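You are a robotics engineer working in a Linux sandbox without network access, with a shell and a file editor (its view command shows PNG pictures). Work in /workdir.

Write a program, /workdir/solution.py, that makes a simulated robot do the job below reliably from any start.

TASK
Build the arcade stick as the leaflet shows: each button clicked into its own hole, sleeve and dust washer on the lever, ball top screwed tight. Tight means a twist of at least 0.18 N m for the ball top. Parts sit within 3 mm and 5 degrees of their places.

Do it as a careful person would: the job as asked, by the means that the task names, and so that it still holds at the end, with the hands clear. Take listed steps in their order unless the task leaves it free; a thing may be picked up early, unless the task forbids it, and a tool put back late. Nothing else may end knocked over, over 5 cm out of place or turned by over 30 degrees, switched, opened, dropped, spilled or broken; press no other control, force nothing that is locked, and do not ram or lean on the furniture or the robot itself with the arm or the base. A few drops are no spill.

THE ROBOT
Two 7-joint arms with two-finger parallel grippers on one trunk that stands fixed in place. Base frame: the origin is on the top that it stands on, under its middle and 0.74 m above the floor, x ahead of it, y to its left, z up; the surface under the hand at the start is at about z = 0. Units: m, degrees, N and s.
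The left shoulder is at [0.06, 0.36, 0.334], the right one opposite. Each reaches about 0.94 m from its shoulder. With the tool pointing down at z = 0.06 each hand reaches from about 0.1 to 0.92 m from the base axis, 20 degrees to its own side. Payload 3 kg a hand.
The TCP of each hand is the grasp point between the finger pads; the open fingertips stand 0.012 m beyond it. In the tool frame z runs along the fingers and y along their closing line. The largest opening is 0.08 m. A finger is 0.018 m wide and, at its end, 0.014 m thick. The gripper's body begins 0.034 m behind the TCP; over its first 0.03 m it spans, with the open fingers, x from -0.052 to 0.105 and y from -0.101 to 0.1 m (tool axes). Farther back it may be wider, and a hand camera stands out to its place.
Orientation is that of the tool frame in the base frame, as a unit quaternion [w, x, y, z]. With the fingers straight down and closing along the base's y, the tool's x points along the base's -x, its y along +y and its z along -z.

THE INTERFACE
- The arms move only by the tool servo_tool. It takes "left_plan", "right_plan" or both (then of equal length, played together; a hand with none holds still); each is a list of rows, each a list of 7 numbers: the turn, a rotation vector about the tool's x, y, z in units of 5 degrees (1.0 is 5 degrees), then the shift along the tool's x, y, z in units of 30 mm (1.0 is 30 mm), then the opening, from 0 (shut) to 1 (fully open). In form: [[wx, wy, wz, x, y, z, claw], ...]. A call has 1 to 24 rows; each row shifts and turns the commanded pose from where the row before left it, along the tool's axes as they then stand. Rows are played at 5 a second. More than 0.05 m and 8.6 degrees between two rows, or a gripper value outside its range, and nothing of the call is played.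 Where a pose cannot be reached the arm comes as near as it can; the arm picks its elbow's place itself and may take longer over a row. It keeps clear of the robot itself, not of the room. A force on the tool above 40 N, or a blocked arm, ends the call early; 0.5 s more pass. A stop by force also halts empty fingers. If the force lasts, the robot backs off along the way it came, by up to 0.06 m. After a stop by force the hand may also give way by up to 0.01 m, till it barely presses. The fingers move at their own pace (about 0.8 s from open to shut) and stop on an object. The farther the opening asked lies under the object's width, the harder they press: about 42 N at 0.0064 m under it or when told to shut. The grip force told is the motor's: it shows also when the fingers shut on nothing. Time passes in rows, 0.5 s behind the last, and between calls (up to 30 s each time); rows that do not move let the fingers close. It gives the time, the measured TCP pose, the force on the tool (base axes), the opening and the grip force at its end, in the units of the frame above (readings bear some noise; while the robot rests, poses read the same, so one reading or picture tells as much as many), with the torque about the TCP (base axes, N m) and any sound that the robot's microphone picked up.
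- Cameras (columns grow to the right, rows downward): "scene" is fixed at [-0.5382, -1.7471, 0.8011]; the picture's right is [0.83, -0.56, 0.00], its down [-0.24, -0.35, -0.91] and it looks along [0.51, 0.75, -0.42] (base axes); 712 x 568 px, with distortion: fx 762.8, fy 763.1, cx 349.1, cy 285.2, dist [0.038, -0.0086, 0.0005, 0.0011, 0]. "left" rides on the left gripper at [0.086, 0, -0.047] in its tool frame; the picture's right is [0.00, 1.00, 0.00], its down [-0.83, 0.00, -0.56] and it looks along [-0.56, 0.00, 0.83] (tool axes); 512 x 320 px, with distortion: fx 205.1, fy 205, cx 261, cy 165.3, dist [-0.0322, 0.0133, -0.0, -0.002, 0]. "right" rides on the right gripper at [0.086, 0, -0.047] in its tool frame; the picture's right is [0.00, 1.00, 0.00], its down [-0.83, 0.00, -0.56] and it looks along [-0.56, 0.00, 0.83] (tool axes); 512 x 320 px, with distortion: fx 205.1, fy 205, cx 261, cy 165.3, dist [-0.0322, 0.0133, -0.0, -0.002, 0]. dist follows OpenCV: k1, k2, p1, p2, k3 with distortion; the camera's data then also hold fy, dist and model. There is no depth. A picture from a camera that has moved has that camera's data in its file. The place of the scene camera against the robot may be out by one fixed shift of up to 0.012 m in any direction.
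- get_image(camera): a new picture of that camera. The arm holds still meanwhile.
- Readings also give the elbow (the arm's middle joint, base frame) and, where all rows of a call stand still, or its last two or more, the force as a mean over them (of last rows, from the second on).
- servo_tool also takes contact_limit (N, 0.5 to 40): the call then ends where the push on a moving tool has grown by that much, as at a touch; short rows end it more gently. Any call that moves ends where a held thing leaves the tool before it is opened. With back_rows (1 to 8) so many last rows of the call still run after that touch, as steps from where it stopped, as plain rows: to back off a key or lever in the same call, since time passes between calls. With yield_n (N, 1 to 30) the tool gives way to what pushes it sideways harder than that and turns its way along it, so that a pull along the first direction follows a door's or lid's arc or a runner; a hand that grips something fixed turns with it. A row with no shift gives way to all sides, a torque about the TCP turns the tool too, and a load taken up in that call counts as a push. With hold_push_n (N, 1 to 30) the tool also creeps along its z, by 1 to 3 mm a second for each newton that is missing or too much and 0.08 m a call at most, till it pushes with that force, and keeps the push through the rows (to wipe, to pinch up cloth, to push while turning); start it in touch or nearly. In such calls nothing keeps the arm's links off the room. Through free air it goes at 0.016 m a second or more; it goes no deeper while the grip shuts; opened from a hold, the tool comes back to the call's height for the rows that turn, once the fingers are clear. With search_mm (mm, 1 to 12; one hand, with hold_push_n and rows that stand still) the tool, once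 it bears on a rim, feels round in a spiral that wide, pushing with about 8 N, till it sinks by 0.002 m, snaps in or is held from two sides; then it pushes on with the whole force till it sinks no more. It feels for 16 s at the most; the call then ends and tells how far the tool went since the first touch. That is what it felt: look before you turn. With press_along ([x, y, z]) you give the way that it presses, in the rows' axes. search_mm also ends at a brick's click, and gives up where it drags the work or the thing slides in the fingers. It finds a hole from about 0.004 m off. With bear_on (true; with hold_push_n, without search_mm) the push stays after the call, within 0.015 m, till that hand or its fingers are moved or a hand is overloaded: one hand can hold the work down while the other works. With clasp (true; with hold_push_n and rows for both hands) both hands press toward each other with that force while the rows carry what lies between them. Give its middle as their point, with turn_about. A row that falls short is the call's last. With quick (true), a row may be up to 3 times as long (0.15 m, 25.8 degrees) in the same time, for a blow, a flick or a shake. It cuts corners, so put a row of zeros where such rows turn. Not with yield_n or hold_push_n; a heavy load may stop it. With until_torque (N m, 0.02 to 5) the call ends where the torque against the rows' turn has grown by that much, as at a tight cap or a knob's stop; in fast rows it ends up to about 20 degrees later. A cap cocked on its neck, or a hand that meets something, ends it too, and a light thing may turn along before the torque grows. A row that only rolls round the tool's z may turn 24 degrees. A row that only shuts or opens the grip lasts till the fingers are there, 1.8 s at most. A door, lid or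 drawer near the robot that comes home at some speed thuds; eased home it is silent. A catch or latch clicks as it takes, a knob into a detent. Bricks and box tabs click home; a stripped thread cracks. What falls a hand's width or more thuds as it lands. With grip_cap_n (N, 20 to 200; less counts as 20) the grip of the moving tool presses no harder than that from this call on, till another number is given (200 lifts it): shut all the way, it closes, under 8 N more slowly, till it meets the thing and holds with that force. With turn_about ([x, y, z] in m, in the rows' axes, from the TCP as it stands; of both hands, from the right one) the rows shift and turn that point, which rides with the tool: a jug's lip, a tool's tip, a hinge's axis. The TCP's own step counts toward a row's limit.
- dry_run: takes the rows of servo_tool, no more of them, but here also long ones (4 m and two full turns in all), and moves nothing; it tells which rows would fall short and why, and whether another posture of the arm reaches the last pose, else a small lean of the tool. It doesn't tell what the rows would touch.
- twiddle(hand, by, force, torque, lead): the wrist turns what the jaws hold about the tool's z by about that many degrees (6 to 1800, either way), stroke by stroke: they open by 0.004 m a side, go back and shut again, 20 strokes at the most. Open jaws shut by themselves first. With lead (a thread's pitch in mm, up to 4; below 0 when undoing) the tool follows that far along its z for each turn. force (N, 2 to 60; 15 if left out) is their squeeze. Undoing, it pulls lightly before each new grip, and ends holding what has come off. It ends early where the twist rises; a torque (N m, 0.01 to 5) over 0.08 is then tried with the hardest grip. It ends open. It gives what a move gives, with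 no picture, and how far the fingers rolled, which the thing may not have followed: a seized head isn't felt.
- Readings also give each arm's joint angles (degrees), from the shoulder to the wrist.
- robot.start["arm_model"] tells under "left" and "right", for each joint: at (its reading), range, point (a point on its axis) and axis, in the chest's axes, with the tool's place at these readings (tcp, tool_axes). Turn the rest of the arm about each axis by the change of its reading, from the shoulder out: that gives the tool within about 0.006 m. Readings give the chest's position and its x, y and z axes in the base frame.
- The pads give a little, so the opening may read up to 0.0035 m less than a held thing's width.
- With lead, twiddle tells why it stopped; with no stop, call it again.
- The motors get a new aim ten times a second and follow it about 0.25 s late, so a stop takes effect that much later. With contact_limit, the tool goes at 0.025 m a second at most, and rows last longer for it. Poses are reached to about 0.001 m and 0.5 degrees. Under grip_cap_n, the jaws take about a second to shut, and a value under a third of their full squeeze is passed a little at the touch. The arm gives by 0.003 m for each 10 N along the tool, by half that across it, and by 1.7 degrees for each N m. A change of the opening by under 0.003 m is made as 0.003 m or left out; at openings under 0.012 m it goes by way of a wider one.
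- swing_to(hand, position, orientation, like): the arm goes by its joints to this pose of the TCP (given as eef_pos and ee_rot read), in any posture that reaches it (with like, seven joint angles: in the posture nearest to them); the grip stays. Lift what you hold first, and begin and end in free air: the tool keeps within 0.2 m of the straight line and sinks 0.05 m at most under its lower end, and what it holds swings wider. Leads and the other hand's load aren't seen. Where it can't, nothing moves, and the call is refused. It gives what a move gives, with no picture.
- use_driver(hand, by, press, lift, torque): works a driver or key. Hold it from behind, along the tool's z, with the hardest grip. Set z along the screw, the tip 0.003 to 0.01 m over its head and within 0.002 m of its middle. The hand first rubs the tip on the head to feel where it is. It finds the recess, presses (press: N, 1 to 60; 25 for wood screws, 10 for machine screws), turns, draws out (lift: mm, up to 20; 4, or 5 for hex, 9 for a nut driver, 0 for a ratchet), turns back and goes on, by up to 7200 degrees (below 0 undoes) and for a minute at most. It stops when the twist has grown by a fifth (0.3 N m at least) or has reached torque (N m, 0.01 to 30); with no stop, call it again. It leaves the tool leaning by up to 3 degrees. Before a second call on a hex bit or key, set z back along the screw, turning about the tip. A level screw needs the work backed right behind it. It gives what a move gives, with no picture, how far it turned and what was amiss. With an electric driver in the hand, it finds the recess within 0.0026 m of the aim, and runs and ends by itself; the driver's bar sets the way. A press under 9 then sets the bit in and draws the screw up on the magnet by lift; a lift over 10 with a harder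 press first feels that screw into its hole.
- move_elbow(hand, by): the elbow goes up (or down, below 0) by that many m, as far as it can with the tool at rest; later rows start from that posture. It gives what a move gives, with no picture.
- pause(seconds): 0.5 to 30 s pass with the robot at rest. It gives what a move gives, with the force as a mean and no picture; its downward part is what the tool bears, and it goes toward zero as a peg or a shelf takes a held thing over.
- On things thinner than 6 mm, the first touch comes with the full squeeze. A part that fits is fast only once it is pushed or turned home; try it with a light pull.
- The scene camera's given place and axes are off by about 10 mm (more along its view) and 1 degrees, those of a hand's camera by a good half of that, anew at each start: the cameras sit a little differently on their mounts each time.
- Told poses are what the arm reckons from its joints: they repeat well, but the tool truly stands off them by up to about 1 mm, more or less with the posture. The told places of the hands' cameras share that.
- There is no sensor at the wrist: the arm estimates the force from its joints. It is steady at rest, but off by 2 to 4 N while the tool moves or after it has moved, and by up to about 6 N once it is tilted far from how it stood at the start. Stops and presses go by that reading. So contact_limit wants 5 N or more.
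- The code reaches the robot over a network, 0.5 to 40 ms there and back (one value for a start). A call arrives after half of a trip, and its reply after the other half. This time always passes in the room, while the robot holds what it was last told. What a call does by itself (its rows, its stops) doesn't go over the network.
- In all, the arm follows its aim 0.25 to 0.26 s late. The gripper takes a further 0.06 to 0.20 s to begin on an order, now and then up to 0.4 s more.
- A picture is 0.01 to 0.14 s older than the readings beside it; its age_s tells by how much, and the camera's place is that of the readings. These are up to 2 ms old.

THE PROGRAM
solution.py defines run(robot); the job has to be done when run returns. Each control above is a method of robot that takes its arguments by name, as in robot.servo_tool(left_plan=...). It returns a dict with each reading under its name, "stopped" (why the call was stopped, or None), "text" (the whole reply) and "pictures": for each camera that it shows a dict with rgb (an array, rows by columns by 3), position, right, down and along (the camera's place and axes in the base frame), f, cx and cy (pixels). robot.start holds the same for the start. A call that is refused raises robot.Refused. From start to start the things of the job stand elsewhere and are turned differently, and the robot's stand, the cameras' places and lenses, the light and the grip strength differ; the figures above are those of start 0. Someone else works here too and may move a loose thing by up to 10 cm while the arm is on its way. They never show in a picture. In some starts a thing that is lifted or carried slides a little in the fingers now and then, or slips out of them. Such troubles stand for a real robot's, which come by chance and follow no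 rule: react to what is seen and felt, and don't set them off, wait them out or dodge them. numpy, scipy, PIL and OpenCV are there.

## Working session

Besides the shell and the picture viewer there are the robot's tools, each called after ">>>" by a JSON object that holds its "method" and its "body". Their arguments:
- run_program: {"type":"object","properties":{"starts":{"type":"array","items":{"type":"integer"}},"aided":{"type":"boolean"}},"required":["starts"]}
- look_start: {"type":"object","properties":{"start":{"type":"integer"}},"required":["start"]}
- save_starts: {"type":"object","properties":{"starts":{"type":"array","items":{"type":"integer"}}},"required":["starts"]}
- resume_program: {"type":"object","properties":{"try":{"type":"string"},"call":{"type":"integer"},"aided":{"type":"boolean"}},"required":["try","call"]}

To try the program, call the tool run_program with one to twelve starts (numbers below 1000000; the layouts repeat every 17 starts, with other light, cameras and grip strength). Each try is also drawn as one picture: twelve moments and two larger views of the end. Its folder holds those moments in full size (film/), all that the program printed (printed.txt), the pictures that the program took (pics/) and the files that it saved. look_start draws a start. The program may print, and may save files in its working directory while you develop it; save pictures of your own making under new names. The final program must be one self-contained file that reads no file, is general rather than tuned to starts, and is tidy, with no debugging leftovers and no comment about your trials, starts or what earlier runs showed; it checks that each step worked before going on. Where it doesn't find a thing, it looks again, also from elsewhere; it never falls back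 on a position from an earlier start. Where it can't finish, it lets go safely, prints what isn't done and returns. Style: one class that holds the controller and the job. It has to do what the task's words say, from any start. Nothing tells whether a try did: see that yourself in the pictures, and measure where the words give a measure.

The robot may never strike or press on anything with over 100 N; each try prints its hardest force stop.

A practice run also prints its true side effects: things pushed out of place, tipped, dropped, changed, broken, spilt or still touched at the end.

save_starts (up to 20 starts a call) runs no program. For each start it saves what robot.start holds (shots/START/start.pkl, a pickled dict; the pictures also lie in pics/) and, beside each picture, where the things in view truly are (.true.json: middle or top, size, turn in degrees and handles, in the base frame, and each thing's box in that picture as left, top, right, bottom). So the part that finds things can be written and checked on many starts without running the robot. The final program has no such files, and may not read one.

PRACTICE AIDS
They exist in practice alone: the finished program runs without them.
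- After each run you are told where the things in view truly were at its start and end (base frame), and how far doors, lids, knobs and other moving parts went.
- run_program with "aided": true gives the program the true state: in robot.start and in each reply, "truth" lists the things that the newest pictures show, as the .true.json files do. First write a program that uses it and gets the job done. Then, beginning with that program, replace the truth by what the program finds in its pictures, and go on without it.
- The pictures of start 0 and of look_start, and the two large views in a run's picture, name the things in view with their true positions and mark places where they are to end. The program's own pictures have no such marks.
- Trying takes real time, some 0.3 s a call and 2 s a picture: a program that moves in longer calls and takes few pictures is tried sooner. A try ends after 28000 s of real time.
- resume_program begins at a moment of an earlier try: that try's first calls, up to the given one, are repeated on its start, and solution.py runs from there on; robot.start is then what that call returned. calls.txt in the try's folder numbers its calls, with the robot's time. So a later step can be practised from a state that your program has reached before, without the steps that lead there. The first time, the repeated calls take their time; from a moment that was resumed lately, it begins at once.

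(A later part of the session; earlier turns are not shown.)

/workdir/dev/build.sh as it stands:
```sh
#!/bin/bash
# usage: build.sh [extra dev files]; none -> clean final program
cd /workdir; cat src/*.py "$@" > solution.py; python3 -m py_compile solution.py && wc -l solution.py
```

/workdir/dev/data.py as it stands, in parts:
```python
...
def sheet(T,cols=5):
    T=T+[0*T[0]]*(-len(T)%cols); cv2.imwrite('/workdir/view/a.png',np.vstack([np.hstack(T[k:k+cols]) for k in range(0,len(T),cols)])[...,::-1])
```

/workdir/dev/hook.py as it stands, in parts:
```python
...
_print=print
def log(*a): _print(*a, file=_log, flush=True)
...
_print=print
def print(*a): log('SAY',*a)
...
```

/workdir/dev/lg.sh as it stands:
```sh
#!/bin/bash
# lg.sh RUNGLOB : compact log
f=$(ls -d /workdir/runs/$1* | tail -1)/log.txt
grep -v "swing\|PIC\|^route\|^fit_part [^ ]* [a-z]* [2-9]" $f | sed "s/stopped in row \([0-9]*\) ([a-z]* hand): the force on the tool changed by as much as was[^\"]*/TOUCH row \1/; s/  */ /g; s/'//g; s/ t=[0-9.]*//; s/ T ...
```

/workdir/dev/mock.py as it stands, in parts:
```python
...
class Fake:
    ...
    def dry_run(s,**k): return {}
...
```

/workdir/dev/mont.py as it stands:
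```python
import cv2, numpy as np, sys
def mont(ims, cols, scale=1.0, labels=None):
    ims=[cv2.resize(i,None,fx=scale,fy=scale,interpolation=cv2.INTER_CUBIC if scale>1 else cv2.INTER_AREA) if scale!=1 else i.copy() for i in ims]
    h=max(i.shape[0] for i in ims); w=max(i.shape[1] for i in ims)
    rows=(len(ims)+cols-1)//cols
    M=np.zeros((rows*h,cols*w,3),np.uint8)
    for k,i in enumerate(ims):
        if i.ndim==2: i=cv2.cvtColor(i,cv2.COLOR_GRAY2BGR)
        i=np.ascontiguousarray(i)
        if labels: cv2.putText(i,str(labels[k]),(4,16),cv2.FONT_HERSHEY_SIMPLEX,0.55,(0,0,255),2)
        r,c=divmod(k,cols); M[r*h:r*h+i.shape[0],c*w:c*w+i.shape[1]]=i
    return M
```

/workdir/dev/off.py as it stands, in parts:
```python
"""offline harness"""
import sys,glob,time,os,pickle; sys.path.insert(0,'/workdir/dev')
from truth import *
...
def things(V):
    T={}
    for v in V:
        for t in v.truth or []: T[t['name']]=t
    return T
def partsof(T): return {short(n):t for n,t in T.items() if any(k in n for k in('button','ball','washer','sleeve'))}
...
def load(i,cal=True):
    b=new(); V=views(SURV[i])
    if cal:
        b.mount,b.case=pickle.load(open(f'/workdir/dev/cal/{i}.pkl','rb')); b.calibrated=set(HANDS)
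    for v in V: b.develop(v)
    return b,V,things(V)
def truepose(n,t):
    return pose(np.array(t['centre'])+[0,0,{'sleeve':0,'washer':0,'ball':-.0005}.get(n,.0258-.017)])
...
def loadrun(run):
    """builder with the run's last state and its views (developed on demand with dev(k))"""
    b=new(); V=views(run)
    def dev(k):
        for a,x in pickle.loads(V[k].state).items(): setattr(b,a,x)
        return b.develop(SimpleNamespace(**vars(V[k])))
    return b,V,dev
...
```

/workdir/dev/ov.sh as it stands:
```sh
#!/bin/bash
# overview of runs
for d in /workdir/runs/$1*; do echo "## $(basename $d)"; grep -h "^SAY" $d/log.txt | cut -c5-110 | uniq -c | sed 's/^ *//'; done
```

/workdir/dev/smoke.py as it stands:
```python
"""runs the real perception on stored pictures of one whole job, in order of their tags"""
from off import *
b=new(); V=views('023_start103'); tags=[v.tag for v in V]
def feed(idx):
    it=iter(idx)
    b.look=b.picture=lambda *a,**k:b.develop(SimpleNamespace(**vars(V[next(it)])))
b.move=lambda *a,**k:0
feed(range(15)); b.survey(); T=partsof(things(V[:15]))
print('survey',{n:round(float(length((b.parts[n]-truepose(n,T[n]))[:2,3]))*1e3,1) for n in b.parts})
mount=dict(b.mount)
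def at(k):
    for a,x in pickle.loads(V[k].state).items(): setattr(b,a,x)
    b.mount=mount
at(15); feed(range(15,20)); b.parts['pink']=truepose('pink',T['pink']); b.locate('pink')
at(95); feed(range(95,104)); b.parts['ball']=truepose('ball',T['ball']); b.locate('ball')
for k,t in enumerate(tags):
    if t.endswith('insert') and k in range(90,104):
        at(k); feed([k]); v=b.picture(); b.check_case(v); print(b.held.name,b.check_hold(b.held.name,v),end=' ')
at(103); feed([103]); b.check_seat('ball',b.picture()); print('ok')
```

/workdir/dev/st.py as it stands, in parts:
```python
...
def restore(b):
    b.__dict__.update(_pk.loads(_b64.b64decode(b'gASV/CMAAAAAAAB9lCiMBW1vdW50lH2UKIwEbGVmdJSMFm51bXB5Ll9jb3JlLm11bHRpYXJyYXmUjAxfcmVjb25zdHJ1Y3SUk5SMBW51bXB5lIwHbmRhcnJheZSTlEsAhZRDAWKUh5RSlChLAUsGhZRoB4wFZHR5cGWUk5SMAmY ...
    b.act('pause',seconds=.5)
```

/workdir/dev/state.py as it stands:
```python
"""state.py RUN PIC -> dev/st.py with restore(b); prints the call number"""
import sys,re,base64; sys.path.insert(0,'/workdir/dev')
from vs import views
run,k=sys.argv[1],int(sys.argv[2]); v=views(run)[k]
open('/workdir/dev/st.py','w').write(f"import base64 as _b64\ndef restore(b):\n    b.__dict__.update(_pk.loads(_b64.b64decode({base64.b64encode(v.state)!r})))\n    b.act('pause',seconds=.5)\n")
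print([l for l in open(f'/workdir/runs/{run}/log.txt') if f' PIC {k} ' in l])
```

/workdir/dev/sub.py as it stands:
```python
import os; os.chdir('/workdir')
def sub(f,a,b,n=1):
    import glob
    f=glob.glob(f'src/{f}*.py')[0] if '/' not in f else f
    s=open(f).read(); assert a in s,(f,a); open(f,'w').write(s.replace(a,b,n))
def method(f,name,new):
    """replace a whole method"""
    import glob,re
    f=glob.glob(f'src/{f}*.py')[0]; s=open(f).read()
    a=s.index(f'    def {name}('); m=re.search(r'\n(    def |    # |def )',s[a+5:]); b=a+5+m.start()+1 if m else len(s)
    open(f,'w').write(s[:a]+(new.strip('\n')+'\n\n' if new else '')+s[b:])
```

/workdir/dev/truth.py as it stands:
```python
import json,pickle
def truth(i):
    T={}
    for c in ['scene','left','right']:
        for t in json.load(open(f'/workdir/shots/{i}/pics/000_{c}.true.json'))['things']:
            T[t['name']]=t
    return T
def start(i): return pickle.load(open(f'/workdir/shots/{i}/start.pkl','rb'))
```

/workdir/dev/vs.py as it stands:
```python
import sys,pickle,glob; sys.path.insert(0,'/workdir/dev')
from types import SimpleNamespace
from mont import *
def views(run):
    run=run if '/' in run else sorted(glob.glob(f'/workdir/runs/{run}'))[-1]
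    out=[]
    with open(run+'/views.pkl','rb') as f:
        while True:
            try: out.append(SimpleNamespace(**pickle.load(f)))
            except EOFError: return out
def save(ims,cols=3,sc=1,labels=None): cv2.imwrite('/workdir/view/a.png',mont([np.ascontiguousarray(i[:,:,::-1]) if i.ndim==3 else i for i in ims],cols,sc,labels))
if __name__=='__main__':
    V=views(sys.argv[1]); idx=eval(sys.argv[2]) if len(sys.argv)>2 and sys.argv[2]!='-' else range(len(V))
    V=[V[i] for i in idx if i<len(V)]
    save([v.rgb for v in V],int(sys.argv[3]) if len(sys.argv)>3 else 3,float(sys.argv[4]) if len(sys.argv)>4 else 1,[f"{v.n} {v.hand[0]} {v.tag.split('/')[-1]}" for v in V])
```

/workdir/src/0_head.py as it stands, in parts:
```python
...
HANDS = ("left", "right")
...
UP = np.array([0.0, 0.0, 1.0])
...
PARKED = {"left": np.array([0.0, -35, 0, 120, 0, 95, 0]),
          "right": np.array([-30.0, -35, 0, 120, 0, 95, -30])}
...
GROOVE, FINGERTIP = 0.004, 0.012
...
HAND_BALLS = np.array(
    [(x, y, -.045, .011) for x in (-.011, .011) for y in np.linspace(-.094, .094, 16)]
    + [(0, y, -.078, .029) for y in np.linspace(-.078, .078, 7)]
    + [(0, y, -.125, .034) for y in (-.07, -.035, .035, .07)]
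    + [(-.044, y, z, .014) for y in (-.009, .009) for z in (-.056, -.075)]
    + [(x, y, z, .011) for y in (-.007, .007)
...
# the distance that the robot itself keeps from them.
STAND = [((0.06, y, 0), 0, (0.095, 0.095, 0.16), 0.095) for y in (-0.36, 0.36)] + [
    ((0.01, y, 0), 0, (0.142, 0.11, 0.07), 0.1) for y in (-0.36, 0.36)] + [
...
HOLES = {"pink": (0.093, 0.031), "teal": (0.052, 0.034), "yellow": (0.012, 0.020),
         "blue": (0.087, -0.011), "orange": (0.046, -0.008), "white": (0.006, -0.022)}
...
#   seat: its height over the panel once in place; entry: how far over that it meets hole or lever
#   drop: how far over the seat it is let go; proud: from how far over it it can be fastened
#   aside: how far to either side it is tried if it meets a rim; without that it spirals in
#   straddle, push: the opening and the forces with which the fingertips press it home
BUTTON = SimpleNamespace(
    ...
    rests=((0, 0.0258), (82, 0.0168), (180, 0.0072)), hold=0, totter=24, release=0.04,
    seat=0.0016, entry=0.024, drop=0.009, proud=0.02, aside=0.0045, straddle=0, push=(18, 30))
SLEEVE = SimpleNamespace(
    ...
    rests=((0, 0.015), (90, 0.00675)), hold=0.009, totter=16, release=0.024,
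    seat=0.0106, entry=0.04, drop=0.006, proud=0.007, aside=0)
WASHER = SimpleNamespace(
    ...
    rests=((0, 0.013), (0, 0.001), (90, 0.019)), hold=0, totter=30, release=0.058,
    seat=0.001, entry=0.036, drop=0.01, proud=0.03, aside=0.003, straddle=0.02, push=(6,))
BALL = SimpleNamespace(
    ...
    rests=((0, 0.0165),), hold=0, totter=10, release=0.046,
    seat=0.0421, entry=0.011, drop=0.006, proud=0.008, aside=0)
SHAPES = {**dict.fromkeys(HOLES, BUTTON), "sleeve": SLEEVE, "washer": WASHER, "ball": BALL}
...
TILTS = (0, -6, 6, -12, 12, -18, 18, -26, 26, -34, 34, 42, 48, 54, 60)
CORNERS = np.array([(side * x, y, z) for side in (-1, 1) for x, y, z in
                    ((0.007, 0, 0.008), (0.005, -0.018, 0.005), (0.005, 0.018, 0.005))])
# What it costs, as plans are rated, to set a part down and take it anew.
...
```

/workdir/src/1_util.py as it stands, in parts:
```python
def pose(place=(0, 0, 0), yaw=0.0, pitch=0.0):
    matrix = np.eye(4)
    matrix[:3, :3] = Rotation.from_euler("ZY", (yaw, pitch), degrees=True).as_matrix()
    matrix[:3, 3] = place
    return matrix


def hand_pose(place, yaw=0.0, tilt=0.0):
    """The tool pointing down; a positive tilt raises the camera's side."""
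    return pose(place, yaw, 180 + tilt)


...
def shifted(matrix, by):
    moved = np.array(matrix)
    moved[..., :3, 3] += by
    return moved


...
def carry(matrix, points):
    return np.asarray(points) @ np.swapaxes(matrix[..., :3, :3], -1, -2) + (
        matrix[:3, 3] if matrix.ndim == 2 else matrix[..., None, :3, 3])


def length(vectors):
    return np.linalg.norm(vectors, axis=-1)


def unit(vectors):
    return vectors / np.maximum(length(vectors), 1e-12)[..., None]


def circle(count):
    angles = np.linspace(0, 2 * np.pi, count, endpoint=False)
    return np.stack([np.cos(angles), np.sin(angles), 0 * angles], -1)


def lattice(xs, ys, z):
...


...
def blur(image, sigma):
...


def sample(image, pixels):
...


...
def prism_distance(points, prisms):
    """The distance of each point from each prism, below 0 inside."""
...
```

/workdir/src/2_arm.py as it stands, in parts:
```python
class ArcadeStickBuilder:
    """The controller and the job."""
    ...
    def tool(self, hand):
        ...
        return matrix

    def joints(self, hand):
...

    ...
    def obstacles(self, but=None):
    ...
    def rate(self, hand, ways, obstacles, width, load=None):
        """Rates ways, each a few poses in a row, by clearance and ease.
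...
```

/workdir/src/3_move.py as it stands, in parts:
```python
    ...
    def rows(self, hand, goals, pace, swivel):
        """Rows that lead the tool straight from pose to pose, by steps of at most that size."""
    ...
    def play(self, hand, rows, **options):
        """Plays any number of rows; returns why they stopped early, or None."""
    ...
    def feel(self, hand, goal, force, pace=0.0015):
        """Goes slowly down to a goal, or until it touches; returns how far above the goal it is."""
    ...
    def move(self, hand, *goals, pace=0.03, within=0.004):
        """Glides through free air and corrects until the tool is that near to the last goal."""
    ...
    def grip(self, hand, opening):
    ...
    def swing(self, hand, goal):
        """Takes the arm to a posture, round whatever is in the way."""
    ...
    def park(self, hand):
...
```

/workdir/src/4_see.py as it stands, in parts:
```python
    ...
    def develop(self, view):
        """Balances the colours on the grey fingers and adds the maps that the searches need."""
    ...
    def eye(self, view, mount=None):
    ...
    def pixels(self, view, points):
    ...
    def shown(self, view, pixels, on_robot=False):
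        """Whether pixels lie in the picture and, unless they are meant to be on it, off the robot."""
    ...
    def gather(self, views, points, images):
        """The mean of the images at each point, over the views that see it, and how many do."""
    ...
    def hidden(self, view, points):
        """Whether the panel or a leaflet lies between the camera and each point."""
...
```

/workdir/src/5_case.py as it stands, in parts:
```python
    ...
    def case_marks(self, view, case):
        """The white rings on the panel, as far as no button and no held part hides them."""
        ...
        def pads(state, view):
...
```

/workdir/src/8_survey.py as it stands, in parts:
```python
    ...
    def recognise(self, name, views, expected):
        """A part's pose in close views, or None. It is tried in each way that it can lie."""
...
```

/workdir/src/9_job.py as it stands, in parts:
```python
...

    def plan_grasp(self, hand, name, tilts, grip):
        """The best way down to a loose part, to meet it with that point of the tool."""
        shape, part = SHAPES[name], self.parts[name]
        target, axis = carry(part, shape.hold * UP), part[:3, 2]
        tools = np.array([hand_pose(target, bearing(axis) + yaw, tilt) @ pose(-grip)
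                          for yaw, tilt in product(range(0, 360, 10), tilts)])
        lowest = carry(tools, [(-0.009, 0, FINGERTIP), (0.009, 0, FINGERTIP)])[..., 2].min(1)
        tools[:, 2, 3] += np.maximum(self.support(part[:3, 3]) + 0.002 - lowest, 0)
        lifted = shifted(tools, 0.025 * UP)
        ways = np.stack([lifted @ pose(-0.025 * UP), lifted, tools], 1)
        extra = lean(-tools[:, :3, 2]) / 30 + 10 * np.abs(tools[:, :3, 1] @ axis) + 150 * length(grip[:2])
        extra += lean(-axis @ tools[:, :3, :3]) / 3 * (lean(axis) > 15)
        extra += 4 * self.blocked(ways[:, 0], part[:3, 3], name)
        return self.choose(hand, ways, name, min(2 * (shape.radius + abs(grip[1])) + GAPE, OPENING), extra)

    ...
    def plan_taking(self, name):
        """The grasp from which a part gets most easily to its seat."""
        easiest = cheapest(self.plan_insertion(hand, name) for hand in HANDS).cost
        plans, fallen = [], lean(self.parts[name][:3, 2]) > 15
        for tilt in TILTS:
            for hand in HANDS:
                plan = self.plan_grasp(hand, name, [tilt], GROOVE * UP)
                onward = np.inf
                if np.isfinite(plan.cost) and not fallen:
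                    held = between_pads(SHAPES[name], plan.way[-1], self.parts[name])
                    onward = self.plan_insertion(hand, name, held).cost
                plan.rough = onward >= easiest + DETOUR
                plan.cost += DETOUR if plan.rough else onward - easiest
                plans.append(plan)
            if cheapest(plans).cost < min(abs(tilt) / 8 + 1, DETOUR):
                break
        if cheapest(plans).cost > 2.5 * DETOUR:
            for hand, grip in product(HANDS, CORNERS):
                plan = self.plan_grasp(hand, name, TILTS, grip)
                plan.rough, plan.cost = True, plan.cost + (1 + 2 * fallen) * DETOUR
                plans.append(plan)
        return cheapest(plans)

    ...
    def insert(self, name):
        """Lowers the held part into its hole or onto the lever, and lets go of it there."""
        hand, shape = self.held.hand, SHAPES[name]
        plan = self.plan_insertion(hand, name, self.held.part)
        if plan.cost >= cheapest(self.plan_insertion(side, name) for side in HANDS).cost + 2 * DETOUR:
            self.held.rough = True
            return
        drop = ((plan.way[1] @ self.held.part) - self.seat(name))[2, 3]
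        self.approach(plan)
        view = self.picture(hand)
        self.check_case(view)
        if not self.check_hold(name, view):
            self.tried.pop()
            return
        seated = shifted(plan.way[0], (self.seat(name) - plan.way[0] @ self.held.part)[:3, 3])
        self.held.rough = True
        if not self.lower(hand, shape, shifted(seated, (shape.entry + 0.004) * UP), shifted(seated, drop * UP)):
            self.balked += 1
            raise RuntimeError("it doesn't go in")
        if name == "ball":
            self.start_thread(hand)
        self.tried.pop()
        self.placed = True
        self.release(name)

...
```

```bash
cd /workdir; dev/lg.sh 025_start213 150 | sed -n '/===== sleeve/,/===== with/p' | head -8; dev/lg.sh 025_start213 150 | sed -n '/===== pink/,/===== teal/p' | grep -B9 -A2 SAY;  dev/lg.sh 025_start220 170 | sed -n '/===== orange/,/===== with/p' | grep -v "^fit_case" | head -40
```

```text
===== sleeve call 304 pic 52 t 476.2
recognise sleeve (([0.4086, 0.5432, 0.0081]), ([-0.9995, 0.0199, -0.0251])) TRUE [0.288, 0.077, 0.025] tilt 0
plan_taking left rough roll 0 inf yaw -181 tilt -0 [0. 0. 0. 0. 0. 0. 0.]
SAY sleeve: no arm can get there
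recognise sleeve (([0.408 , 0.5451, 0.007 ]), ([ 0.994 , -0.1068, 0.023 ])) TRUE [0.288, 0.077, 0.025] tilt 0
plan_taking left rough roll -0 inf yaw -6 tilt -0 [0. 0. 0. 0. 0. 0. 0.]
SAY sleeve: no arm can get there
recognise sleeve (([0.4083, 0.5447, 0.0071]), ([-0.9964, 0.0839, -0.0156])) TRUE [0.288, 0.077, 0.025] tilt 0
fit_case [ 0.2361 -0.1244 0.0533] -130.07 d [0.2 0.6 0.8] TRUE [0.236, -0.125, 0.044] tilt 0
check_hold pink True held [-0.1 0. 4.1] fit [-0.3 0.1 4.3] 0.59 slant 6 true [1. 0.8 4.9] 0 w 0.0319 grip 27.8
 #60 servo l n4 [ 0.2003 -0.2154 0.0866] w 0.0319 F [-2.6 -2.1 1. ] 
 #61 servo l n13 [ 0.2 -0.2156 0.0725] w 0.0319 F [-1.2 -3.3 2.6] cl7 {stopped: "TOUCH row 13"
 #62 servo l n4 [ 0.1977 -0.2172 0.0865] w 0.0319 F [-1.2 -1.6 -0.2] 
 #63 servo l n1 [ 0.197 -0.2183 0.0877] w 0.0319 F [-0.3 -2.3 -0.7] 
 #64 servo l n14 [ 0.1967 -0.2187 0.0813] w 0.0319 F [-3. -1.8 2.8] cl7 {stopped: "TOUCH row 6"
 #65 servo l n3 [ 0.2036 -0.212 0.0872] w 0.0319 F [-1.3 -3.3 1.2] 
 #66 servo l n13 [ 0.2041 -0.2125 0.0819] w 0.0319 F [-1.5 -2.2 1.5] cl7 {stopped: "TOUCH row 7"
SAY pink: it doesnt go in
 #67 servo l n9 [ 0.2038 -0.2119 0.1174] w 0.0319 F [-0.5 -1.9 -1.5] cl12 
 #68 pause r n0 [ 0.3623 -0.5349 0.5484] w 0.0801 F [-0.3 0. -0.5] {seconds: 1} 
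===== orange call 162 pic 35 t 241.1
 #167 servo l n6 [ 0.2419 -0.3179 0.1479] w 0.0 F [ 1.2 -2.1 -0.2] 
 #168 servo l n6 [ 0.2301 -0.2902 0.1249] w 0.0 F [ 0.3 -1.1 -0.8] 
recognise orange (([ 0.1918, -0.361 , 0.0258]), ([0., 0., 1.])) TRUE [0.193, -0.361, 0.017] tilt 0
plan_taking left rough roll 0 inf yaw 82 tilt -0 [0. 0. 0. 0. 0. 0. 0.]
SAY orange: no arm can get there
recognise orange (([ 0.1918, -0.3613, 0.0258]), ([-0., 0., 1.])) TRUE [0.193, -0.361, 0.017] tilt 0
plan_taking left rough roll -0 inf yaw -196 tilt -0 [0. 0. 0. 0. 0. 0. 0.]
SAY orange: no arm can get there
 #178 servo l n6 [ 0.2372 -0.3412 0.1436] w 0.0 F [ 0.5 -0.6 -2.1] 
recognise orange (([ 0.192 , -0.361 , 0.0258]), ([-0., 0., 1.])) TRUE [0.193, -0.361, 0.017] tilt 0
plan_taking left rough roll 0 inf yaw -185 tilt -0 [0. 0. 0. 0. 0. 0. 0.]
SAY orange: no arm can get there
 #194 servo l n6 [ 0.2308 -0.2914 0.1265] w 0.0 F [ 0.4 -1.3 -0.8] 
recognise orange (([ 0.192 , -0.3612, 0.0258]), ([-0., 0., 1.])) TRUE [0.193, -0.361, 0.017] tilt 0
plan_taking left rough roll -0 inf yaw -264 tilt -0 [0. 0. 0. 0. 0. 0. 0.]
SAY orange: no arm can get there
recognise orange (([ 0.192 , -0.3609, 0.0258]), ([0., 0., 1.])) TRUE [0.193, -0.361, 0.017] tilt 0
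plan_taking right rough roll 0 16.1 yaw -150 tilt -6 [-29. 5. 39. 167. 159. -16. -1.]
 #204 servo r n2 [ 0.3627 -0.535 0.5488] w 0.08 F [-1.3 1.5 -3.8] 
 DRY right hand would fall short: row 1, 2 (row 1: the arm would meet the robots body; short by 0.007 m and 0.0 degrees; no clear posture reaches the last pose from here;
SAY orange: the right arm would fall short
 #210 servo r n9 [ 0.2081 -0.3722 0.092 ] w 0.08 F [ 0.5 1.2 -1.8] cl12 {right hand out of reach, approached as far as the arm can: "row 4 (row 4: the arm would meet the 
 #215 servo l n6 [ 0.2409 -0.3711 0.1445] w 0.0 F [ 0.9 -2.2 -1.8] 
recognise orange (([ 0.1922, -0.3609, 0.0258]), ([0., 0., 1.])) TRUE [0.193, -0.361, 0.017] tilt 0
plan_taking left rough roll 0 inf yaw 56 tilt -0 [0. 0. 0. 0. 0. 0. 0.]
SAY orange: no arm can get there
recognise orange (([ 0.1921, -0.361 , 0.0258]), ([-0., 0., 1.])) TRUE [0.193, -0.361, 0.017] tilt 0
plan_taking right rough roll 0 16.1 yaw -212 tilt -6 [ 29. 5. -39. 167. -159. -16. 1.]
 #231 servo r n2 [ 0.363 -0.535 0.5483] w 0.08 F [-1.3 -0.4 -1.4] 
 #238 servo r n6 [ 0.2108 -0.3489 0.0807] w 0.08 F [ 0.1 1. -0.7] 
 DRY right hand would fall short: row 1 (row 1: the arm would meet the robots body; short by 0.015 m and 0.0 degrees; no clear posture reaches the last pose from here; it
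SAY orange: the right arm would fall short
 #240 servo r n9 [ 0.2114 -0.3493 0.0939] w 0.08 F [-0.5 1. -1.9] cl12 {right hand out of reach, approached as far as the arm can: "row 5 (row 5: the arm would meet the r
recognise orange (([ 0.1928, -0.3611, 0.0258]), ([ 0., -0., 1.])) TRUE [0.193, -0.361, 0.017] tilt 0
plan_taking right rough roll 0 21.7 yaw -150 tilt -6 [-30. 5. 39. 167. 159. -16. -0.]
 #250 servo r n2 [ 0.3627 -0.5346 0.5491] w 0.08 F [ 0.5 -0.5 -2. ] 
 DRY right hand would fall short: row 2 (row 2: the arm would meet the robots body; short by 0.025 m and 0.0 degrees; no clear posture reaches the last pose from here; it
SAY orange: the right arm would fall short
 #257 servo r n9 [ 0.2083 -0.3727 0.0923] w 0.08 F [-0.4 -0.2 -2.8] cl12 {right hand out of reach, approached as far as the arm can: "row 4 (row 4: the arm would meet the
```

```bash
cd /workdir && grep "PIC" runs/025_start220/log.txt | sed -n 36,38p; grep "DRY" runs/025_start220/log.txt | cut -c1-260; cat > dev/t_corner.py <<'E'
from off import *
b,V,dev=loadrun('025_start220'); dev(36); P=np.array([.193,-.361,.0258]); b.parts['orange']=pose(P)
obs=b.obstacles(but='orange'); R=[]
for yaw,tilt,roll in product(range(0,360,5),range(-40,70,4),range(-30,31,6)):
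    T=hand_pose(P,yaw,tilt); T[:3,:3]=T[:3,:3]@Rotation.from_euler('x',roll,degrees=True).as_matrix()
    G=np.array(list(product((-.007,0,.007),(-.02,-.01,0,.01,.02),(.004,.008))))
    pts=carry(T,HAND_BALLS[:,:3][None]-G[:,None])
    s=(prism_distance(pts,b.stand).min(-1)-HAND_BALLS[:,3]).min(1); o=(np.minimum(prism_distance(pts,obs).min(-1),pts[...,2])-HAND_BALLS[:,3]).min(1)
    k=np.minimum(s,o).argmax(); R.append([min(s[k],o[k])*1e3,s[k]*1e3,o[k]*1e3,yaw,tilt,roll,*G[k]*1e3])
R=np.array(R); R=R[np.argsort(-R[:,0])]
print(R[:8].round(1)); print(R[R[:,5]==0][:8].round(1))
E
python3 dev/t_corner.py
```

```text
  #166 PIC 35 left inst2/persist/advance/locate
  #169 PIC 36 left inst2/persist/advance/locate
  #171 PIC 37 left inst2/persist/advance/locate
  DRY right hand would fall short: row 1, 2 (row 1: the arm would meet the robot's body; short by 0.007 m and 0.0 degrees; no clear posture reaches the last pose from here; it does with the tool turned by [
  DRY right hand would fall short: row 1 (row 1: the arm would meet the robot's body; short by 0.015 m and 0.0 degrees; no clear posture reaches the last pose from here; it does with the tool turned by [-13
  DRY right hand would fall short: row 2 (row 2: the arm would meet the robot's body; short by 0.025 m and 0.0 degrees; no clear posture reaches the last pose from here; it does with the tool turned by [13.
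[[  8.    8.1   8.  210.   -8.    0.   -7.  -20.    8. ]
 [  7.7   7.7   8.  150.   -8.    0.   -7.   20.    8. ]
 [  5.8   5.8   8.  205.   -8.    0.   -7.  -20.    8. ]
 [  5.6   5.6   8.  145.   -8.    0.   -7.   20.    8. ]
 [  5.4   5.4   8.  155.   -8.    0.   -7.   20.    8. ]
 [  4.7   4.7   8.  215.   -8.    0.   -7.  -20.    8. ]
 [  4.4   6.7   4.4 195.   -4.   18.   -7.  -20.    8. ]
 [  4.4   4.4   4.8 195.   -8.    6.   -7.  -20.    8. ]]
[[  8.    8.1   8.  210.   -8.    0.   -7.  -20.    8. ]
 [  7.7   7.7   8.  150.   -8.    0.   -7.   20.    8. ]
 [  5.8   5.8   8.  205.   -8.    0.   -7.  -20.    8. ]
 [  5.6   5.6   8.  145.   -8.    0.   -7.   20.    8. ]
 [  5.4   5.4   8.  155.   -8.    0.   -7.   20.    8. ]
 [  4.7   4.7   8.  215.   -8.    0.   -7.  -20.    8. ]
 [  3.9   3.9  13.  150.   -4.    0.   -7.   20.    8. ]
 [  3.6   3.6   8.  200.   -8.    0.   -7.  -20.    8. ]]
```

```bash
cd /workdir && cat dev/e9.py | head -30; cat > dev/e21.py <<'E'
import re
def run(robot):
    b=ArcadeStickBuilder(robot); restore(b); b.parts['orange']=pose((.193,-.361,.0258))
    def probe(hand,yaw,tilt,y=-.361,z=.034):
        xs=np.linspace(.27,.17,21); rows=b.rows(hand,[hand_pose((x,y,z),yaw,tilt) for x in xs],1,90)
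        r=robot.dry_run(**{hand+'_plan':rows.tolist()}); t=r.get(hand+' hand would fall short','')
        log(hand,yaw,tilt,y,t); m=re.search(r'row (\d+)',t)
        return '%.3f%s'%(xs[max(int(m[1])-1-(len(rows)-21),0)]+.005,'b' if 'body' in t else 'o' if 'other' in t else 's' if 'itself' in t else '?') if m else 'ok'
    def go(hand,T):
        c,q=b.rate(hand,[[T]],b.obstacles(),None); b.swing(hand,q[0]); _print(hand,b.joints('left'),b.joints('right'))
    for q1 in (-30,0):
        b.park('left'); PARKED['right'][0]=q1; b.swing('right',PARKED['right'])
        go('left',hand_pose((.28,-.33,.12),180,-8))
        for tilt in (0,-8,-16): _print(q1,tilt,[probe('left',yaw,tilt) for yaw in (150,165,180,195,210)])
    b.park('left'); go('right',hand_pose((.24,-.37,.12),210,-8))
    for tilt in (0,-8,-16): _print('R',tilt,[probe('right',yaw,tilt) for yaw in (150,165,180,195,210)])
E
python3 dev/state.py 025_start220 35 && dev/build.sh dev/hook.py dev/st.py dev/e21.py
```

```text
def run(robot):
    b=ArcadeStickBuilder(robot); R=[]; t0=_tm.time()
    for h in HANDS: t=b.tool(h); b.move(h,shifted(t,[0,0,max(.40-t[2,3],.01)]))
    for h in HANDS: b.park(h)
    for h,tag,W,q,op in JOBS:
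        if b.opening[h]!=op: b.grip(h,op)
        out=np.array([.12,0,0]); t=_tm.time()
        try: r=robot.dry_run(**{h+'_plan':b.rows(h,[shifted(W,out+.1*UP),shifted(W,out),W],9,179).tolist()})['text']
        except robot.Refused as e: r='REF '+str(e)
        R.append((r,_tm.time()-t)); _pk.dump(R,open('res.pkl','wb'))
        if _tm.time()-t0>700: break
['  #166 PIC 35 left inst2/persist/advance/locate\n']
1580 solution.py
```

>>> {"method": "resume_program", "body": {"try": "025_start220", "call": 162, "aided": true}}

```text
start 220: the program ran to its end; ended at 274 s after 62 calls; force stops 1, the hardest at 40 N; side effects: none; picture: runs/027_start220/film.png
truly, at the start (base frame, m): arcade stick case middle [0.34, -0.33, 0.044], turned -90.0 degrees; shaft sleeve middle [0.136, -0.145, 0.015], turned -57.0 degrees; dust washer middle [0.33, -0.115, 0.023], turned 90.0 degrees; orange arcade button middle [0.193, -0.361, 0.017], turned 45.0 degrees; pink arcade button middle [0.176, -0.258, 0.017], turned -142.0 degrees; white arcade button middle [0.246, -0.591, 0.017], turned -72.0 degrees; teal arcade button middle [0.134, -0.628, 0.017], turned -49.0 degrees; blue arcade button middle [0.388, -0.6, 0.017], turned 4.0 degrees; yellow arcade button middle [0.354, -0.514, 0.017], turned -67.0 degrees; ball top middle [0.451, -0.154, 0.017], turned 91.0 degrees; arcade stick leaflet middle [0.605, -0.282, 0.133], turned -95.0 degrees; blue plug middle [0.414, 0.009, 0.006], turned 90.0 degrees; blue plug middle [0.414, 0.064, 0.006], turned 90.0 degrees; peg block middle [0.33, -0.115, 0.014], turned -90.0 degrees; green plug middle [0.414, 0.121, 0.006], turned 90.0 degrees; wiring chart middle [0.639, 0.26, 0.14], turned -90.0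 degrees
truly, at the end (base frame, m): arcade stick case middle [0.34, -0.33, 0.044], turned -90.0 degrees; shaft sleeve middle [0.136, -0.145, 0.015], turned -57.0 degrees; dust washer middle [0.33, -0.115, 0.023], turned 90.0 degrees; orange arcade button middle [0.193, -0.361, 0.017], turned 45.0 degrees; pink arcade button middle [0.371, -0.423, 0.045], turned -98.0 degrees; white arcade button middle [0.246, -0.591, 0.017], turned -72.0 degrees; blue arcade button middle [0.329, -0.417, 0.045], turned -97.0 degrees; yellow arcade button middle [0.36, -0.342, 0.045], turned -26.0 degrees; ball top middle [0.451, -0.154, 0.017], turned 91.0 degrees; peg block middle [0.33, -0.115, 0.014], turned -90.0 degrees; arcade stick leaflet middle [0.605, -0.282, 0.133], turned -95.0 degrees; blue lead middle [0.294, 0.036, 0.003]; blue plug middle [0.414, 0.009, 0.006], turned 90.0 degrees
left [  53.3   49.6   23.7   78.9  -12.3   57.5 -103.4] [-30.5 -35.    0.2 119.9   0.3  95.1 -30.4]
-30 0 ['0.215b', '0.215o', '0.215b', '0.220b', '0.215b']
-30 -8 ['0.210o', '0.210b', '0.210b', '0.210b', '0.210b']
-30 -16 ['0.205b', '0.205b', '0.200b', '0.200o', '0.210o']
left [  62.4   47.6   11.2   79.2   -0.8   56.5 -109.2] [  0.5 -34.9  -0.3 119.9  -0.2  95.2 -29.9]
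0 0 ['0.215b', '0.215o', '0.215b', '0.215o', '0.215b']
0 -8 ['0.215o', '0.215o', '0.215o', '0.215o', '0.210b']
0 -16 ['0.205b', '0.200b', '0.200b', '0.200b', '0.200b']
right [  0.3 -35.   -0.2 120.   -0.2  95.1   0.2] [-79.2   7.5  88.5 161.1 157.8 -28.1   0.4]
R 0 ['0.215b', '0.215b', '0.215b', '0.215b', '0.220b']
R -8 ['0.210b', '0.210b', '0.210b', '0.210b', '0.210b']
R -16 ['0.205b', '0.200b', '0.200b', '0.205b', '0.205b']
```

```bash
cd /workdir && cat > dev/e21.py <<'E'
import re
def run(robot):
    b=ArcadeStickBuilder(robot); restore(b); b.parts['orange']=pose((.193,-.361,.0258)); R=[]
    def probe(hand,yaw,tilt,y=-.361,z=.034):
        g=lambda x:(prism_distance(carry(hand_pose((x,y,z),yaw,tilt),HAND_BALLS[:,:3]),b.stand).min(-1)-HAND_BALLS[:,3]).min()
        x0=next(x for x in np.arange(.15,.3,.001) if g(x)>0)
        xs=x0+np.linspace(.015,-.015,21); rows=b.rows(hand,[hand_pose((x,y,z),yaw,tilt) for x in xs],1,90)
        r=robot.dry_run(**{hand+'_plan':rows.tolist()}); t=r.get(hand+' hand would fall short','')
        log(hand,yaw,tilt,y,t); m=re.search(r'row (\d+)',t)
        x=xs[max(int(m[1])-1-(len(rows)-21),0)]+.0015 if m else xs[-1]; R.append((hand,yaw,tilt,x)); _pk.dump(R,open('res.pkl','wb'))
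        return '%.0f(%+.0f)'%(x*1e3,(x-x0)*1e3)
    def go(hand,T):
        c,q=b.rate(hand,[[T]],b.obstacles(),None); b.swing(hand,q[0])
    b.park('left'); b.grip('right',.08); go('right',hand_pose((.24,-.37,.12),210,-8))
    for tilt in (0,-10,-20): _print('R',tilt,*[probe('right',yaw,tilt) for yaw in (180,195,205,210,215,220,230,240)])
E
dev/build.sh dev/hook.py dev/st.py dev/e21.py
```

```text
1579 solution.py
```

>>> {"method": "resume_program", "body": {"try": "025_start220", "call": 162}}

```text
start 220: the program ran to its end; ended at 250 s after 28 calls; force stops 0; side effects: none; picture: runs/028_start220/film.png
truly, at the start (base frame, m): arcade stick case middle [0.34, -0.33, 0.044], turned -90.0 degrees; shaft sleeve middle [0.136, -0.145, 0.015], turned -57.0 degrees; dust washer middle [0.33, -0.115, 0.023], turned 90.0 degrees; orange arcade button middle [0.193, -0.361, 0.017], turned 45.0 degrees; pink arcade button middle [0.176, -0.258, 0.017], turned -142.0 degrees; white arcade button middle [0.246, -0.591, 0.017], turned -72.0 degrees; teal arcade button middle [0.134, -0.628, 0.017], turned -49.0 degrees; blue arcade button middle [0.388, -0.6, 0.017], turned 4.0 degrees; yellow arcade button middle [0.354, -0.514, 0.017], turned -67.0 degrees; ball top middle [0.451, -0.154, 0.017], turned 91.0 degrees; arcade stick leaflet middle [0.605, -0.282, 0.133], turned -95.0 degrees; blue plug middle [0.414, 0.009, 0.006], turned 90.0 degrees; blue plug middle [0.414, 0.064, 0.006], turned 90.0 degrees; peg block middle [0.33, -0.115, 0.014], turned -90.0 degrees; green plug middle [0.414, 0.121, 0.006], turned 90.0 degrees; wiring chart middle [0.639, 0.26, 0.14], turned -90.0 degrees
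truly, at the end (base frame, m): arcade stick case middle [0.34, -0.33, 0.044], turned -90.0 degrees; shaft sleeve middle [0.136, -0.145, 0.015], turned -57.0 degrees; dust washer middle [0.33, -0.115, 0.023], turned 90.0 degrees; orange arcade button middle [0.193, -0.361, 0.017], turned 45.0 degrees; pink arcade button middle [0.371, -0.423, 0.045], turned -98.0 degrees; white arcade button middle [0.246, -0.591, 0.017], turned -72.0 degrees; blue arcade button middle [0.329, -0.417, 0.045], turned -97.0 degrees; yellow arcade button middle [0.36, -0.342, 0.045], turned -26.0 degrees; ball top middle [0.451, -0.154, 0.017], turned 91.0 degrees; peg block middle [0.33, -0.115, 0.014], turned -90.0 degrees; arcade stick leaflet middle [0.605, -0.282, 0.133], turned -95.0 degrees; blue lead middle [0.294, 0.036, 0.003]; blue plug middle [0.414, 0.009, 0.006], turned 90.0 degrees
R 0 213(+0) 231(+16) 230(+16) 228(+16) 234(+16) 240(+16) 241(+6) 253(+6)
R -10 205(+2) 207(+3) 206(+2) 205(+2) 204(+3) 210(+6) 229(+5) 245(+5)
R -20 194(+3) 198(+5) 198(+5) 198(+5) 196(+3) 201(+8) 220(+6) 236(+3)
```

```bash
cd /workdir && cat > /tmp/ed.py <<'E'
import sys; sys.path.insert(0,'/workdir/dev')
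from sub import *
sub('0_','(0.095, 0.095, 0.16), 0.095)','(0.097, 0.097, 0.16), 0.097)')
sub('0_','''CORNERS = np.array([(side * x, y, z) for side in (-1, 1) for x, y, z in
                    ((0.007, 0, 0.008), (0.005, -0.018, 0.005), (0.005, 0.018, 0.005))])''','''CORNERS = np.array(list(product((-0.0065, 0.0065), (-0.02, 0, 0.02), (0.008,))))''')
sub('9_','def plan_grasp(self, hand, name, tilts, grip):','def plan_grasp(self, hand, name, yaws, tilts, grip):')
sub('9_','product(range(0, 360, 10), tilts)','product(yaws, tilts)')
sub('9_','self.plan_grasp(hand, name, [tilt], GROOVE * UP)','self.plan_grasp(hand, name, range(0, 360, 10), [tilt], GROOVE * UP)')
sub('9_','self.plan_grasp(hand, name, TILTS, grip)','self.plan_grasp(hand, name, range(0, 360, 4), TILTS + (-9, 9), grip)')
sub('0_','''#   drop: how far over the seat it is let go; proud: from how far over it it can be fastened
#   aside: how far to either side it is tried if it meets a rim; without that it spirals in
''','''#   caught: how far over the seat it is past all rims; drop: how far over the seat it is let go
#   proud: from how far over the seat it can be fastened
''')
sub('0_','drop=0.009, proud=0.02, aside=0.0045,','caught=0.018, drop=0.009, proud=0.02,')
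sub('0_','drop=0.006, proud=0.007, aside=0)','caught=0.02, drop=0.006, proud=0.007)')
sub('0_','drop=0.01, proud=0.03, aside=0.003,','caught=0.02, drop=0.01, proud=0.03,')
sub('0_','drop=0.006, proud=0.008, aside=0)','caught=0.0085, drop=0.006, proud=0.008)')
sub('9_','self.lower(hand, shape, shifted(seated, (shape.entry + 0.004) * UP), shifted(seated, drop * UP))','self.lower(name, seated, drop)')
method('9_','lower','''
    def lower(self, name, seated, drop):
        """Feels the held part's way down; where it meets a rim, it is also tried farther along the pads."""
        hand, shape = self.held.hand, SHAPES[name]
        for side in (0, 1, -1):
            aim = shifted(seated, side * 0.004 * unit(np.cross(seated[:3, 1], UP)))
            self.move(hand, shifted(self.tool(hand), 0.003 * abs(side) * UP),
                      shifted(aim, (shape.entry + 0.004) * UP), pace=0.006, within=0.0008)
            short = self.feel(hand, shifted(aim, drop * UP), 7)
            if drop + short > shape.caught and name not in HOLES:
                self.play(hand, np.zeros((3, 7)), hold_push_n=6, search_mm=4, press_along=(-aim[2, :3]).tolist())
            if self.tool(hand)[2, 3] - aim[2, 3] < shape.caught:
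                return True
        return False
''')
E
python3 /tmp/ed.py; cat > /tmp/a.py <<'E'
import sys; sys.path.insert(0,'/workdir/dev')
from off import *
from data import sheet
b,V,dev=loadrun('025_start213')
print([(v.n,v.tag[-12:]) for v in V[50:58]])
dev(15); print(b.hints['sleeve'],b.parts['sleeve'][:3,3])
ims=[]
for k in (52,53,54,55):
    v=dev(k); im=np.clip(v.image,0,255).astype(np.uint8)
    for p in ((.408,.544,.007),(.288,.077,.025)): cv2.circle(im,tuple(b.pixels(v,np.array(p)).round().astype(int)),22,(0,255,0),1)
    ims.append(im)
sheet(ims,2)
E
python3 /tmp/a.py
```

```text
[(50, 'vance/insert'), (51, '/press/hover'), (52, 'vance/locate'), (53, 'vance/locate'), (54, 'vance/locate'), (55, 'vance/locate'), (56, 'vance/locate'), (57, 'vance/locate')]
[array([0.41, 0.53, 0.03]), array([0.29, 0.08, 0.02]), array([ 0.29, -0.37,  0.02])] [0.41 0.53 0.02]
```

View /workdir/view/a.png

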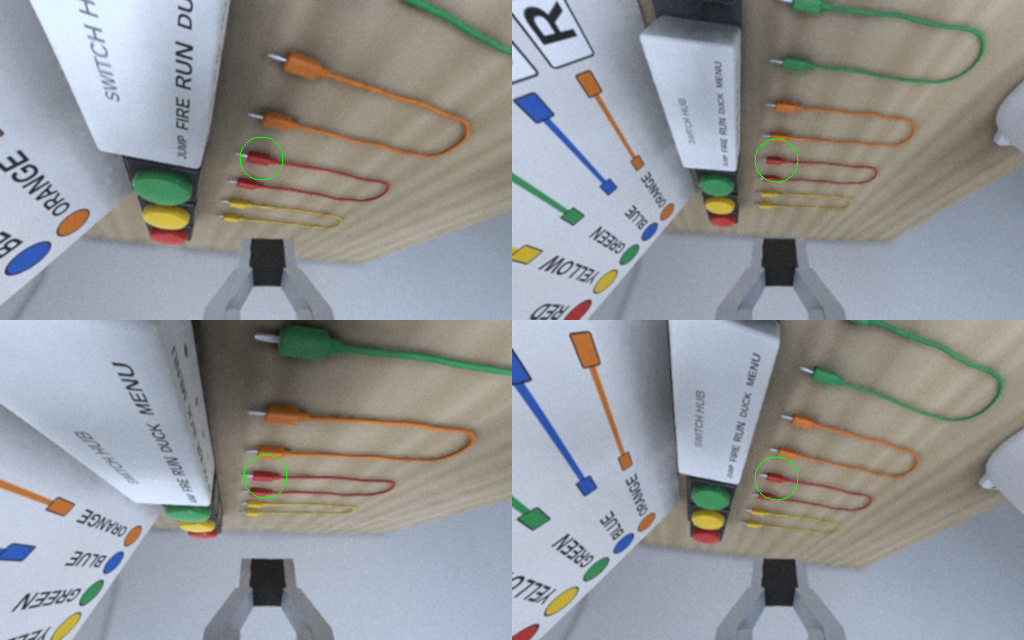

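```bash
cd /workdir && cat > /tmp/a.py <<'E'
import sys; sys.path.insert(0,'/workdir/dev')
from off import *
from data import sheet
b,V,dev=loadrun('025_start213')
ims=[]
for k in (52,54,56):
    vs=[dev(k),dev(k+1)]; p=b.recognise('sleeve',vs,np.array((.408,.544,.007)))
    print(p[:3,2],[b.gather(vs,carry(p,[[s*d*UP for d in (.019,.022,.025,.03)]]),[v.like('sleeve') for v in vs])[0] for s in (-1,1)])
dev(15); W=[b.develop(SimpleNamespace(**vars(V[k]))) for k in (1,2,3,8,9,10)]
for v in W[3:]:
    c=b.pixels(v,np.array((.288,.077,.025))); M=np.array([[5,0,125-5*c[0]],[0,5,125-5*c[1]]])
    ims+=[cv2.warpAffine(np.clip(i,0,255).astype(np.uint8),M,(250,250)) for i in (v.image,np.dstack([v.like('sleeve')*255]*3))]
    print([ (sample(v.hue,b.pixels(v,np.array([[q]])))[0,0].round(),sample(v.saturation,b.pixels(v,np.array([[q]])))[0,0].round(2),sample(v.value,b.pixels(v,np.array([[q]])))[0,0].round(2)) for q in((.288,.077,.025),)])
sheet(ims,6)
E
python3 /tmp/a.py
```

```text
[ 1.   -0.03  0.02] [array([[1.  , 1.  , 1.  , 0.95]]), array([[-0.03,  0.  ,  0.  ,  0.  ]])]
[-1.    0.1  -0.02] [array([[-0.01,  0.  ,  0.  ,  0.  ]]), array([[1.01, 1.  , 1.  , 0.81]])]
[ 1.   -0.09  0.02] [array([[1.  , 0.99, 0.94, 0.59]]), array([[-0.02,  0.  ,  0.  ,  0.  ]])]
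[(np.float32(347.0), np.float32(0.31), np.float32(0.69))]
[(np.float32(348.0), np.float32(0.29), np.float32(0.7))]
[(np.float32(423.0), np.float32(0.44), np.float32(0.72))]
```

View /workdir/view/a.png

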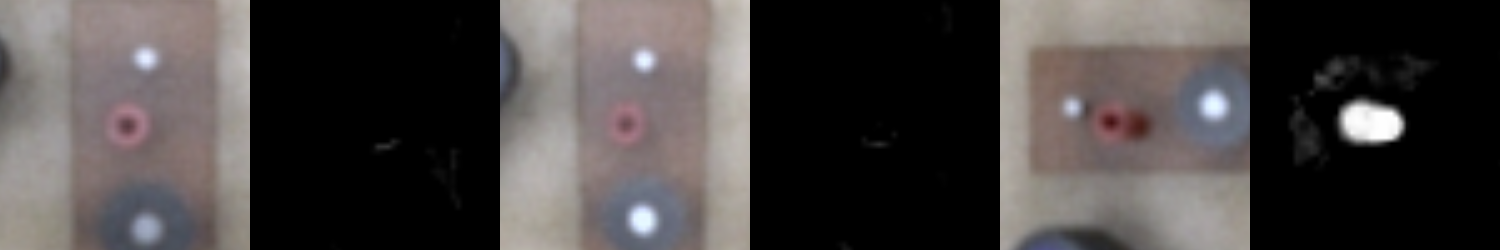

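```bash
cd /workdir && cat dev/vs.py | head -20; cat > dev/t_wb.py <<'E'
from off import *
import gc
def surveys():
    for i in range(17):
        b,V,T=load(i); b.__dict__.update(pickle.load(open(f'/tmp/room{i}.pkl','rb'))); yield str(i),b,V[:15],T
    for d in sorted(glob.glob('/workdir/runs/0[2-9]*')):
        r=os.path.basename(d)
        if not os.path.exists(d+'/views.pkl') or '===== pink call' not in open(d+'/log.txt').read() or ' pic 15 ' not in open(d+'/log.txt').read(): continue
        b,V,dev=loadrun(r)
        if not V[0].truth: continue
        dev(15); W=[b.develop(v) for v in V[:15]]; del V; yield r,b,W,things(W)
if __name__=='__main__':
  D=[]
  for r,b,V,T in surveys():
    P=partsof(T)
    for h in HANDS:
        W=[v for v in V if v.hand==h]; ring=[];paper=[];wood=[];S=[]
        for v in W:
            rgb=v.rgb.astype(np.float32); soft=blur(rgb,.7)
            def at(pts,im):
                u=b.pixels(v,pts); return sample(im,u[None])[0][b.shown(v,u)&~b.hidden(v,pts)]
            ring.append(at(carry(b.case,b.case_marks(v,np.linalg.inv(b.eye(v))@b.case)[0]),soft-blur(rgb,3)))
            for L in b.leaflets: paper.append(at(carry(L,lattice(np.linspace(-.14,.14,12),np.linspace(-.2,.2,12),.004).reshape(-1,3)),soft))
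            wood.append(at(b.bare,soft))
            for n,t in P.items():
                p=carry(truepose(n,t),(.012 if n=='sleeve' else .003 if n in HOLES else 0)*UP+circle(8)*(.004 if n=='sleeve' else .013 if n=='washer' else .009))
                c=at(p,soft)
                if len(c)==8 and length(b.eye(v)[:3,3]-p[0])<.6: S.append((n,np.median(c,0)))
        D.append(dict(run=r,hand=h,finger=b.white[h],ring=np.median(np.concatenate(ring),0),paper=np.percentile(np.concatenate(paper),70,0),wood=np.median(np.concatenate(wood),0),S=S))
    gc.collect()
  pickle.dump(D,open('/tmp/wb.pkl','wb'))
E
python3 dev/t_wb.py; cat > /tmp/a.py <<'E'
import pickle,numpy as np,cv2
np.set_printoptions(suppress=True,precision=2,linewidth=200)
D=pickle.load(open('/tmp/wb.pkl','rb')); print(len(D))
N=lambda x:x/x.mean()
ref={k:np.median([N(d[k]/d['finger']) for d in D],0) for k in('finger','ring','paper','wood')}
for k in ref: print(k,ref[k],'sd vs ring',np.std([N(d[k]/d['ring']) for d in D],0))
H0=dict(pink=336,teal=183,yellow=47,blue=221,orange=24,sleeve=2,ball=2,white=0,washer=0)
for n in H0:
    o=[]
    for k in ref:
        c=np.array([c/N(d[k]/ref[k]) for d in D for m,c in d['S'] if m==n],np.float32); h=cv2.cvtColor(c[None],cv2.COLOR_RGB2HSV)[0]
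        o.append(np.percentile((h[:,0]-H0[n]+180)%360-180,(2,10,50,90,98)).round().astype(int) if H0[n] else np.percentile(h[:,1],(50,90,98)))
    print(n,*o,np.percentile(h[:,1],(2,10,50)))
E
python3 /tmp/a.py
```

```text
import sys,pickle,glob; sys.path.insert(0,'/workdir/dev')
from types import SimpleNamespace
from mont import *
def views(run):
    run=run if '/' in run else sorted(glob.glob(f'/workdir/runs/{run}'))[-1]
    out=[]
    with open(run+'/views.pkl','rb') as f:
        while True:
            try: out.append(SimpleNamespace(**pickle.load(f)))
            except EOFError: return out
def save(ims,cols=3,sc=1,labels=None): cv2.imwrite('/workdir/view/a.png',mont([np.ascontiguousarray(i[:,:,::-1]) if i.ndim==3 else i for i in ims],cols,sc,labels))
if __name__=='__main__':
    V=views(sys.argv[1]); idx=eval(sys.argv[2]) if len(sys.argv)>2 and sys.argv[2]!='-' else range(len(V))
    V=[V[i] for i in idx if i<len(V)]
    save([v.rgb for v in V],int(sys.argv[3]) if len(sys.argv)>3 else 3,float(sys.argv[4]) if len(sys.argv)>4 else 1,[f"{v.n} {v.hand[0]} {v.tag.split('/')[-1]}" for v in V])
48
finger [1. 1. 1.] sd vs ring [0.02 0.01 0.03]
ring [1.01 0.98 1.01] sd vs ring [0. 0. 0.]
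paper [1.04 1.   0.96] sd vs ring [0.01 0.01 0.02]
wood [1.11 1.01 0.87] sd vs ring [0.03 0.01 0.04]
pink [-5 -3  2  4  5] [-5 -3  1  6  8] [-1  1  2  4  4] [-6 -4  2 10 12] [0.34 0.37 0.4 ]
teal [-8 -4 -2  2  8] [-8 -6 -2  3  4] [-4 -3 -2 -1 -1] [-11 -10  -1   2   3] [0.4  0.47 0.54]
yellow [-3 -2 -1  1  4] [-4 -3 -1  1  4] [-3 -2 -1  1  3] [-5 -4 -1  2  3] [0.57 0.66 0.72]
blue [-4 -2 -1  0  2] [-4 -3 -1  1  2] [-3 -2 -1  0  1] [-4 -3 -1  1  2] [0.49 0.54 0.61]
orange [-1  0  1  3  4] [-1  0  2  3  4] [-1  0  1  3  4] [-2  0  1  3  4] [0.63 0.67 0.72]
sleeve [-1  1  4  6  8] [0 1 4 7 9] [1 2 4 6 8] [-1  1  4  6  8] [0.33 0.48 0.63]
ball [-2  1  2  2  3] [0 1 2 3 3] [1 1 2 2 2] [0 1 1 3 3] [0.67 0.68 0.7 ]
white [0.05 0.06 0.12] [0.04 0.08 0.1 ] [0.05 0.06 0.07] [0.05 0.13 0.15] [0.01 0.02 0.05]
washer [0.02 0.05 0.16] [0.04 0.08 0.11] [0.02 0.04 0.05] [0.04 0.08 0.1 ] [0.01 0.02 0.04]
```

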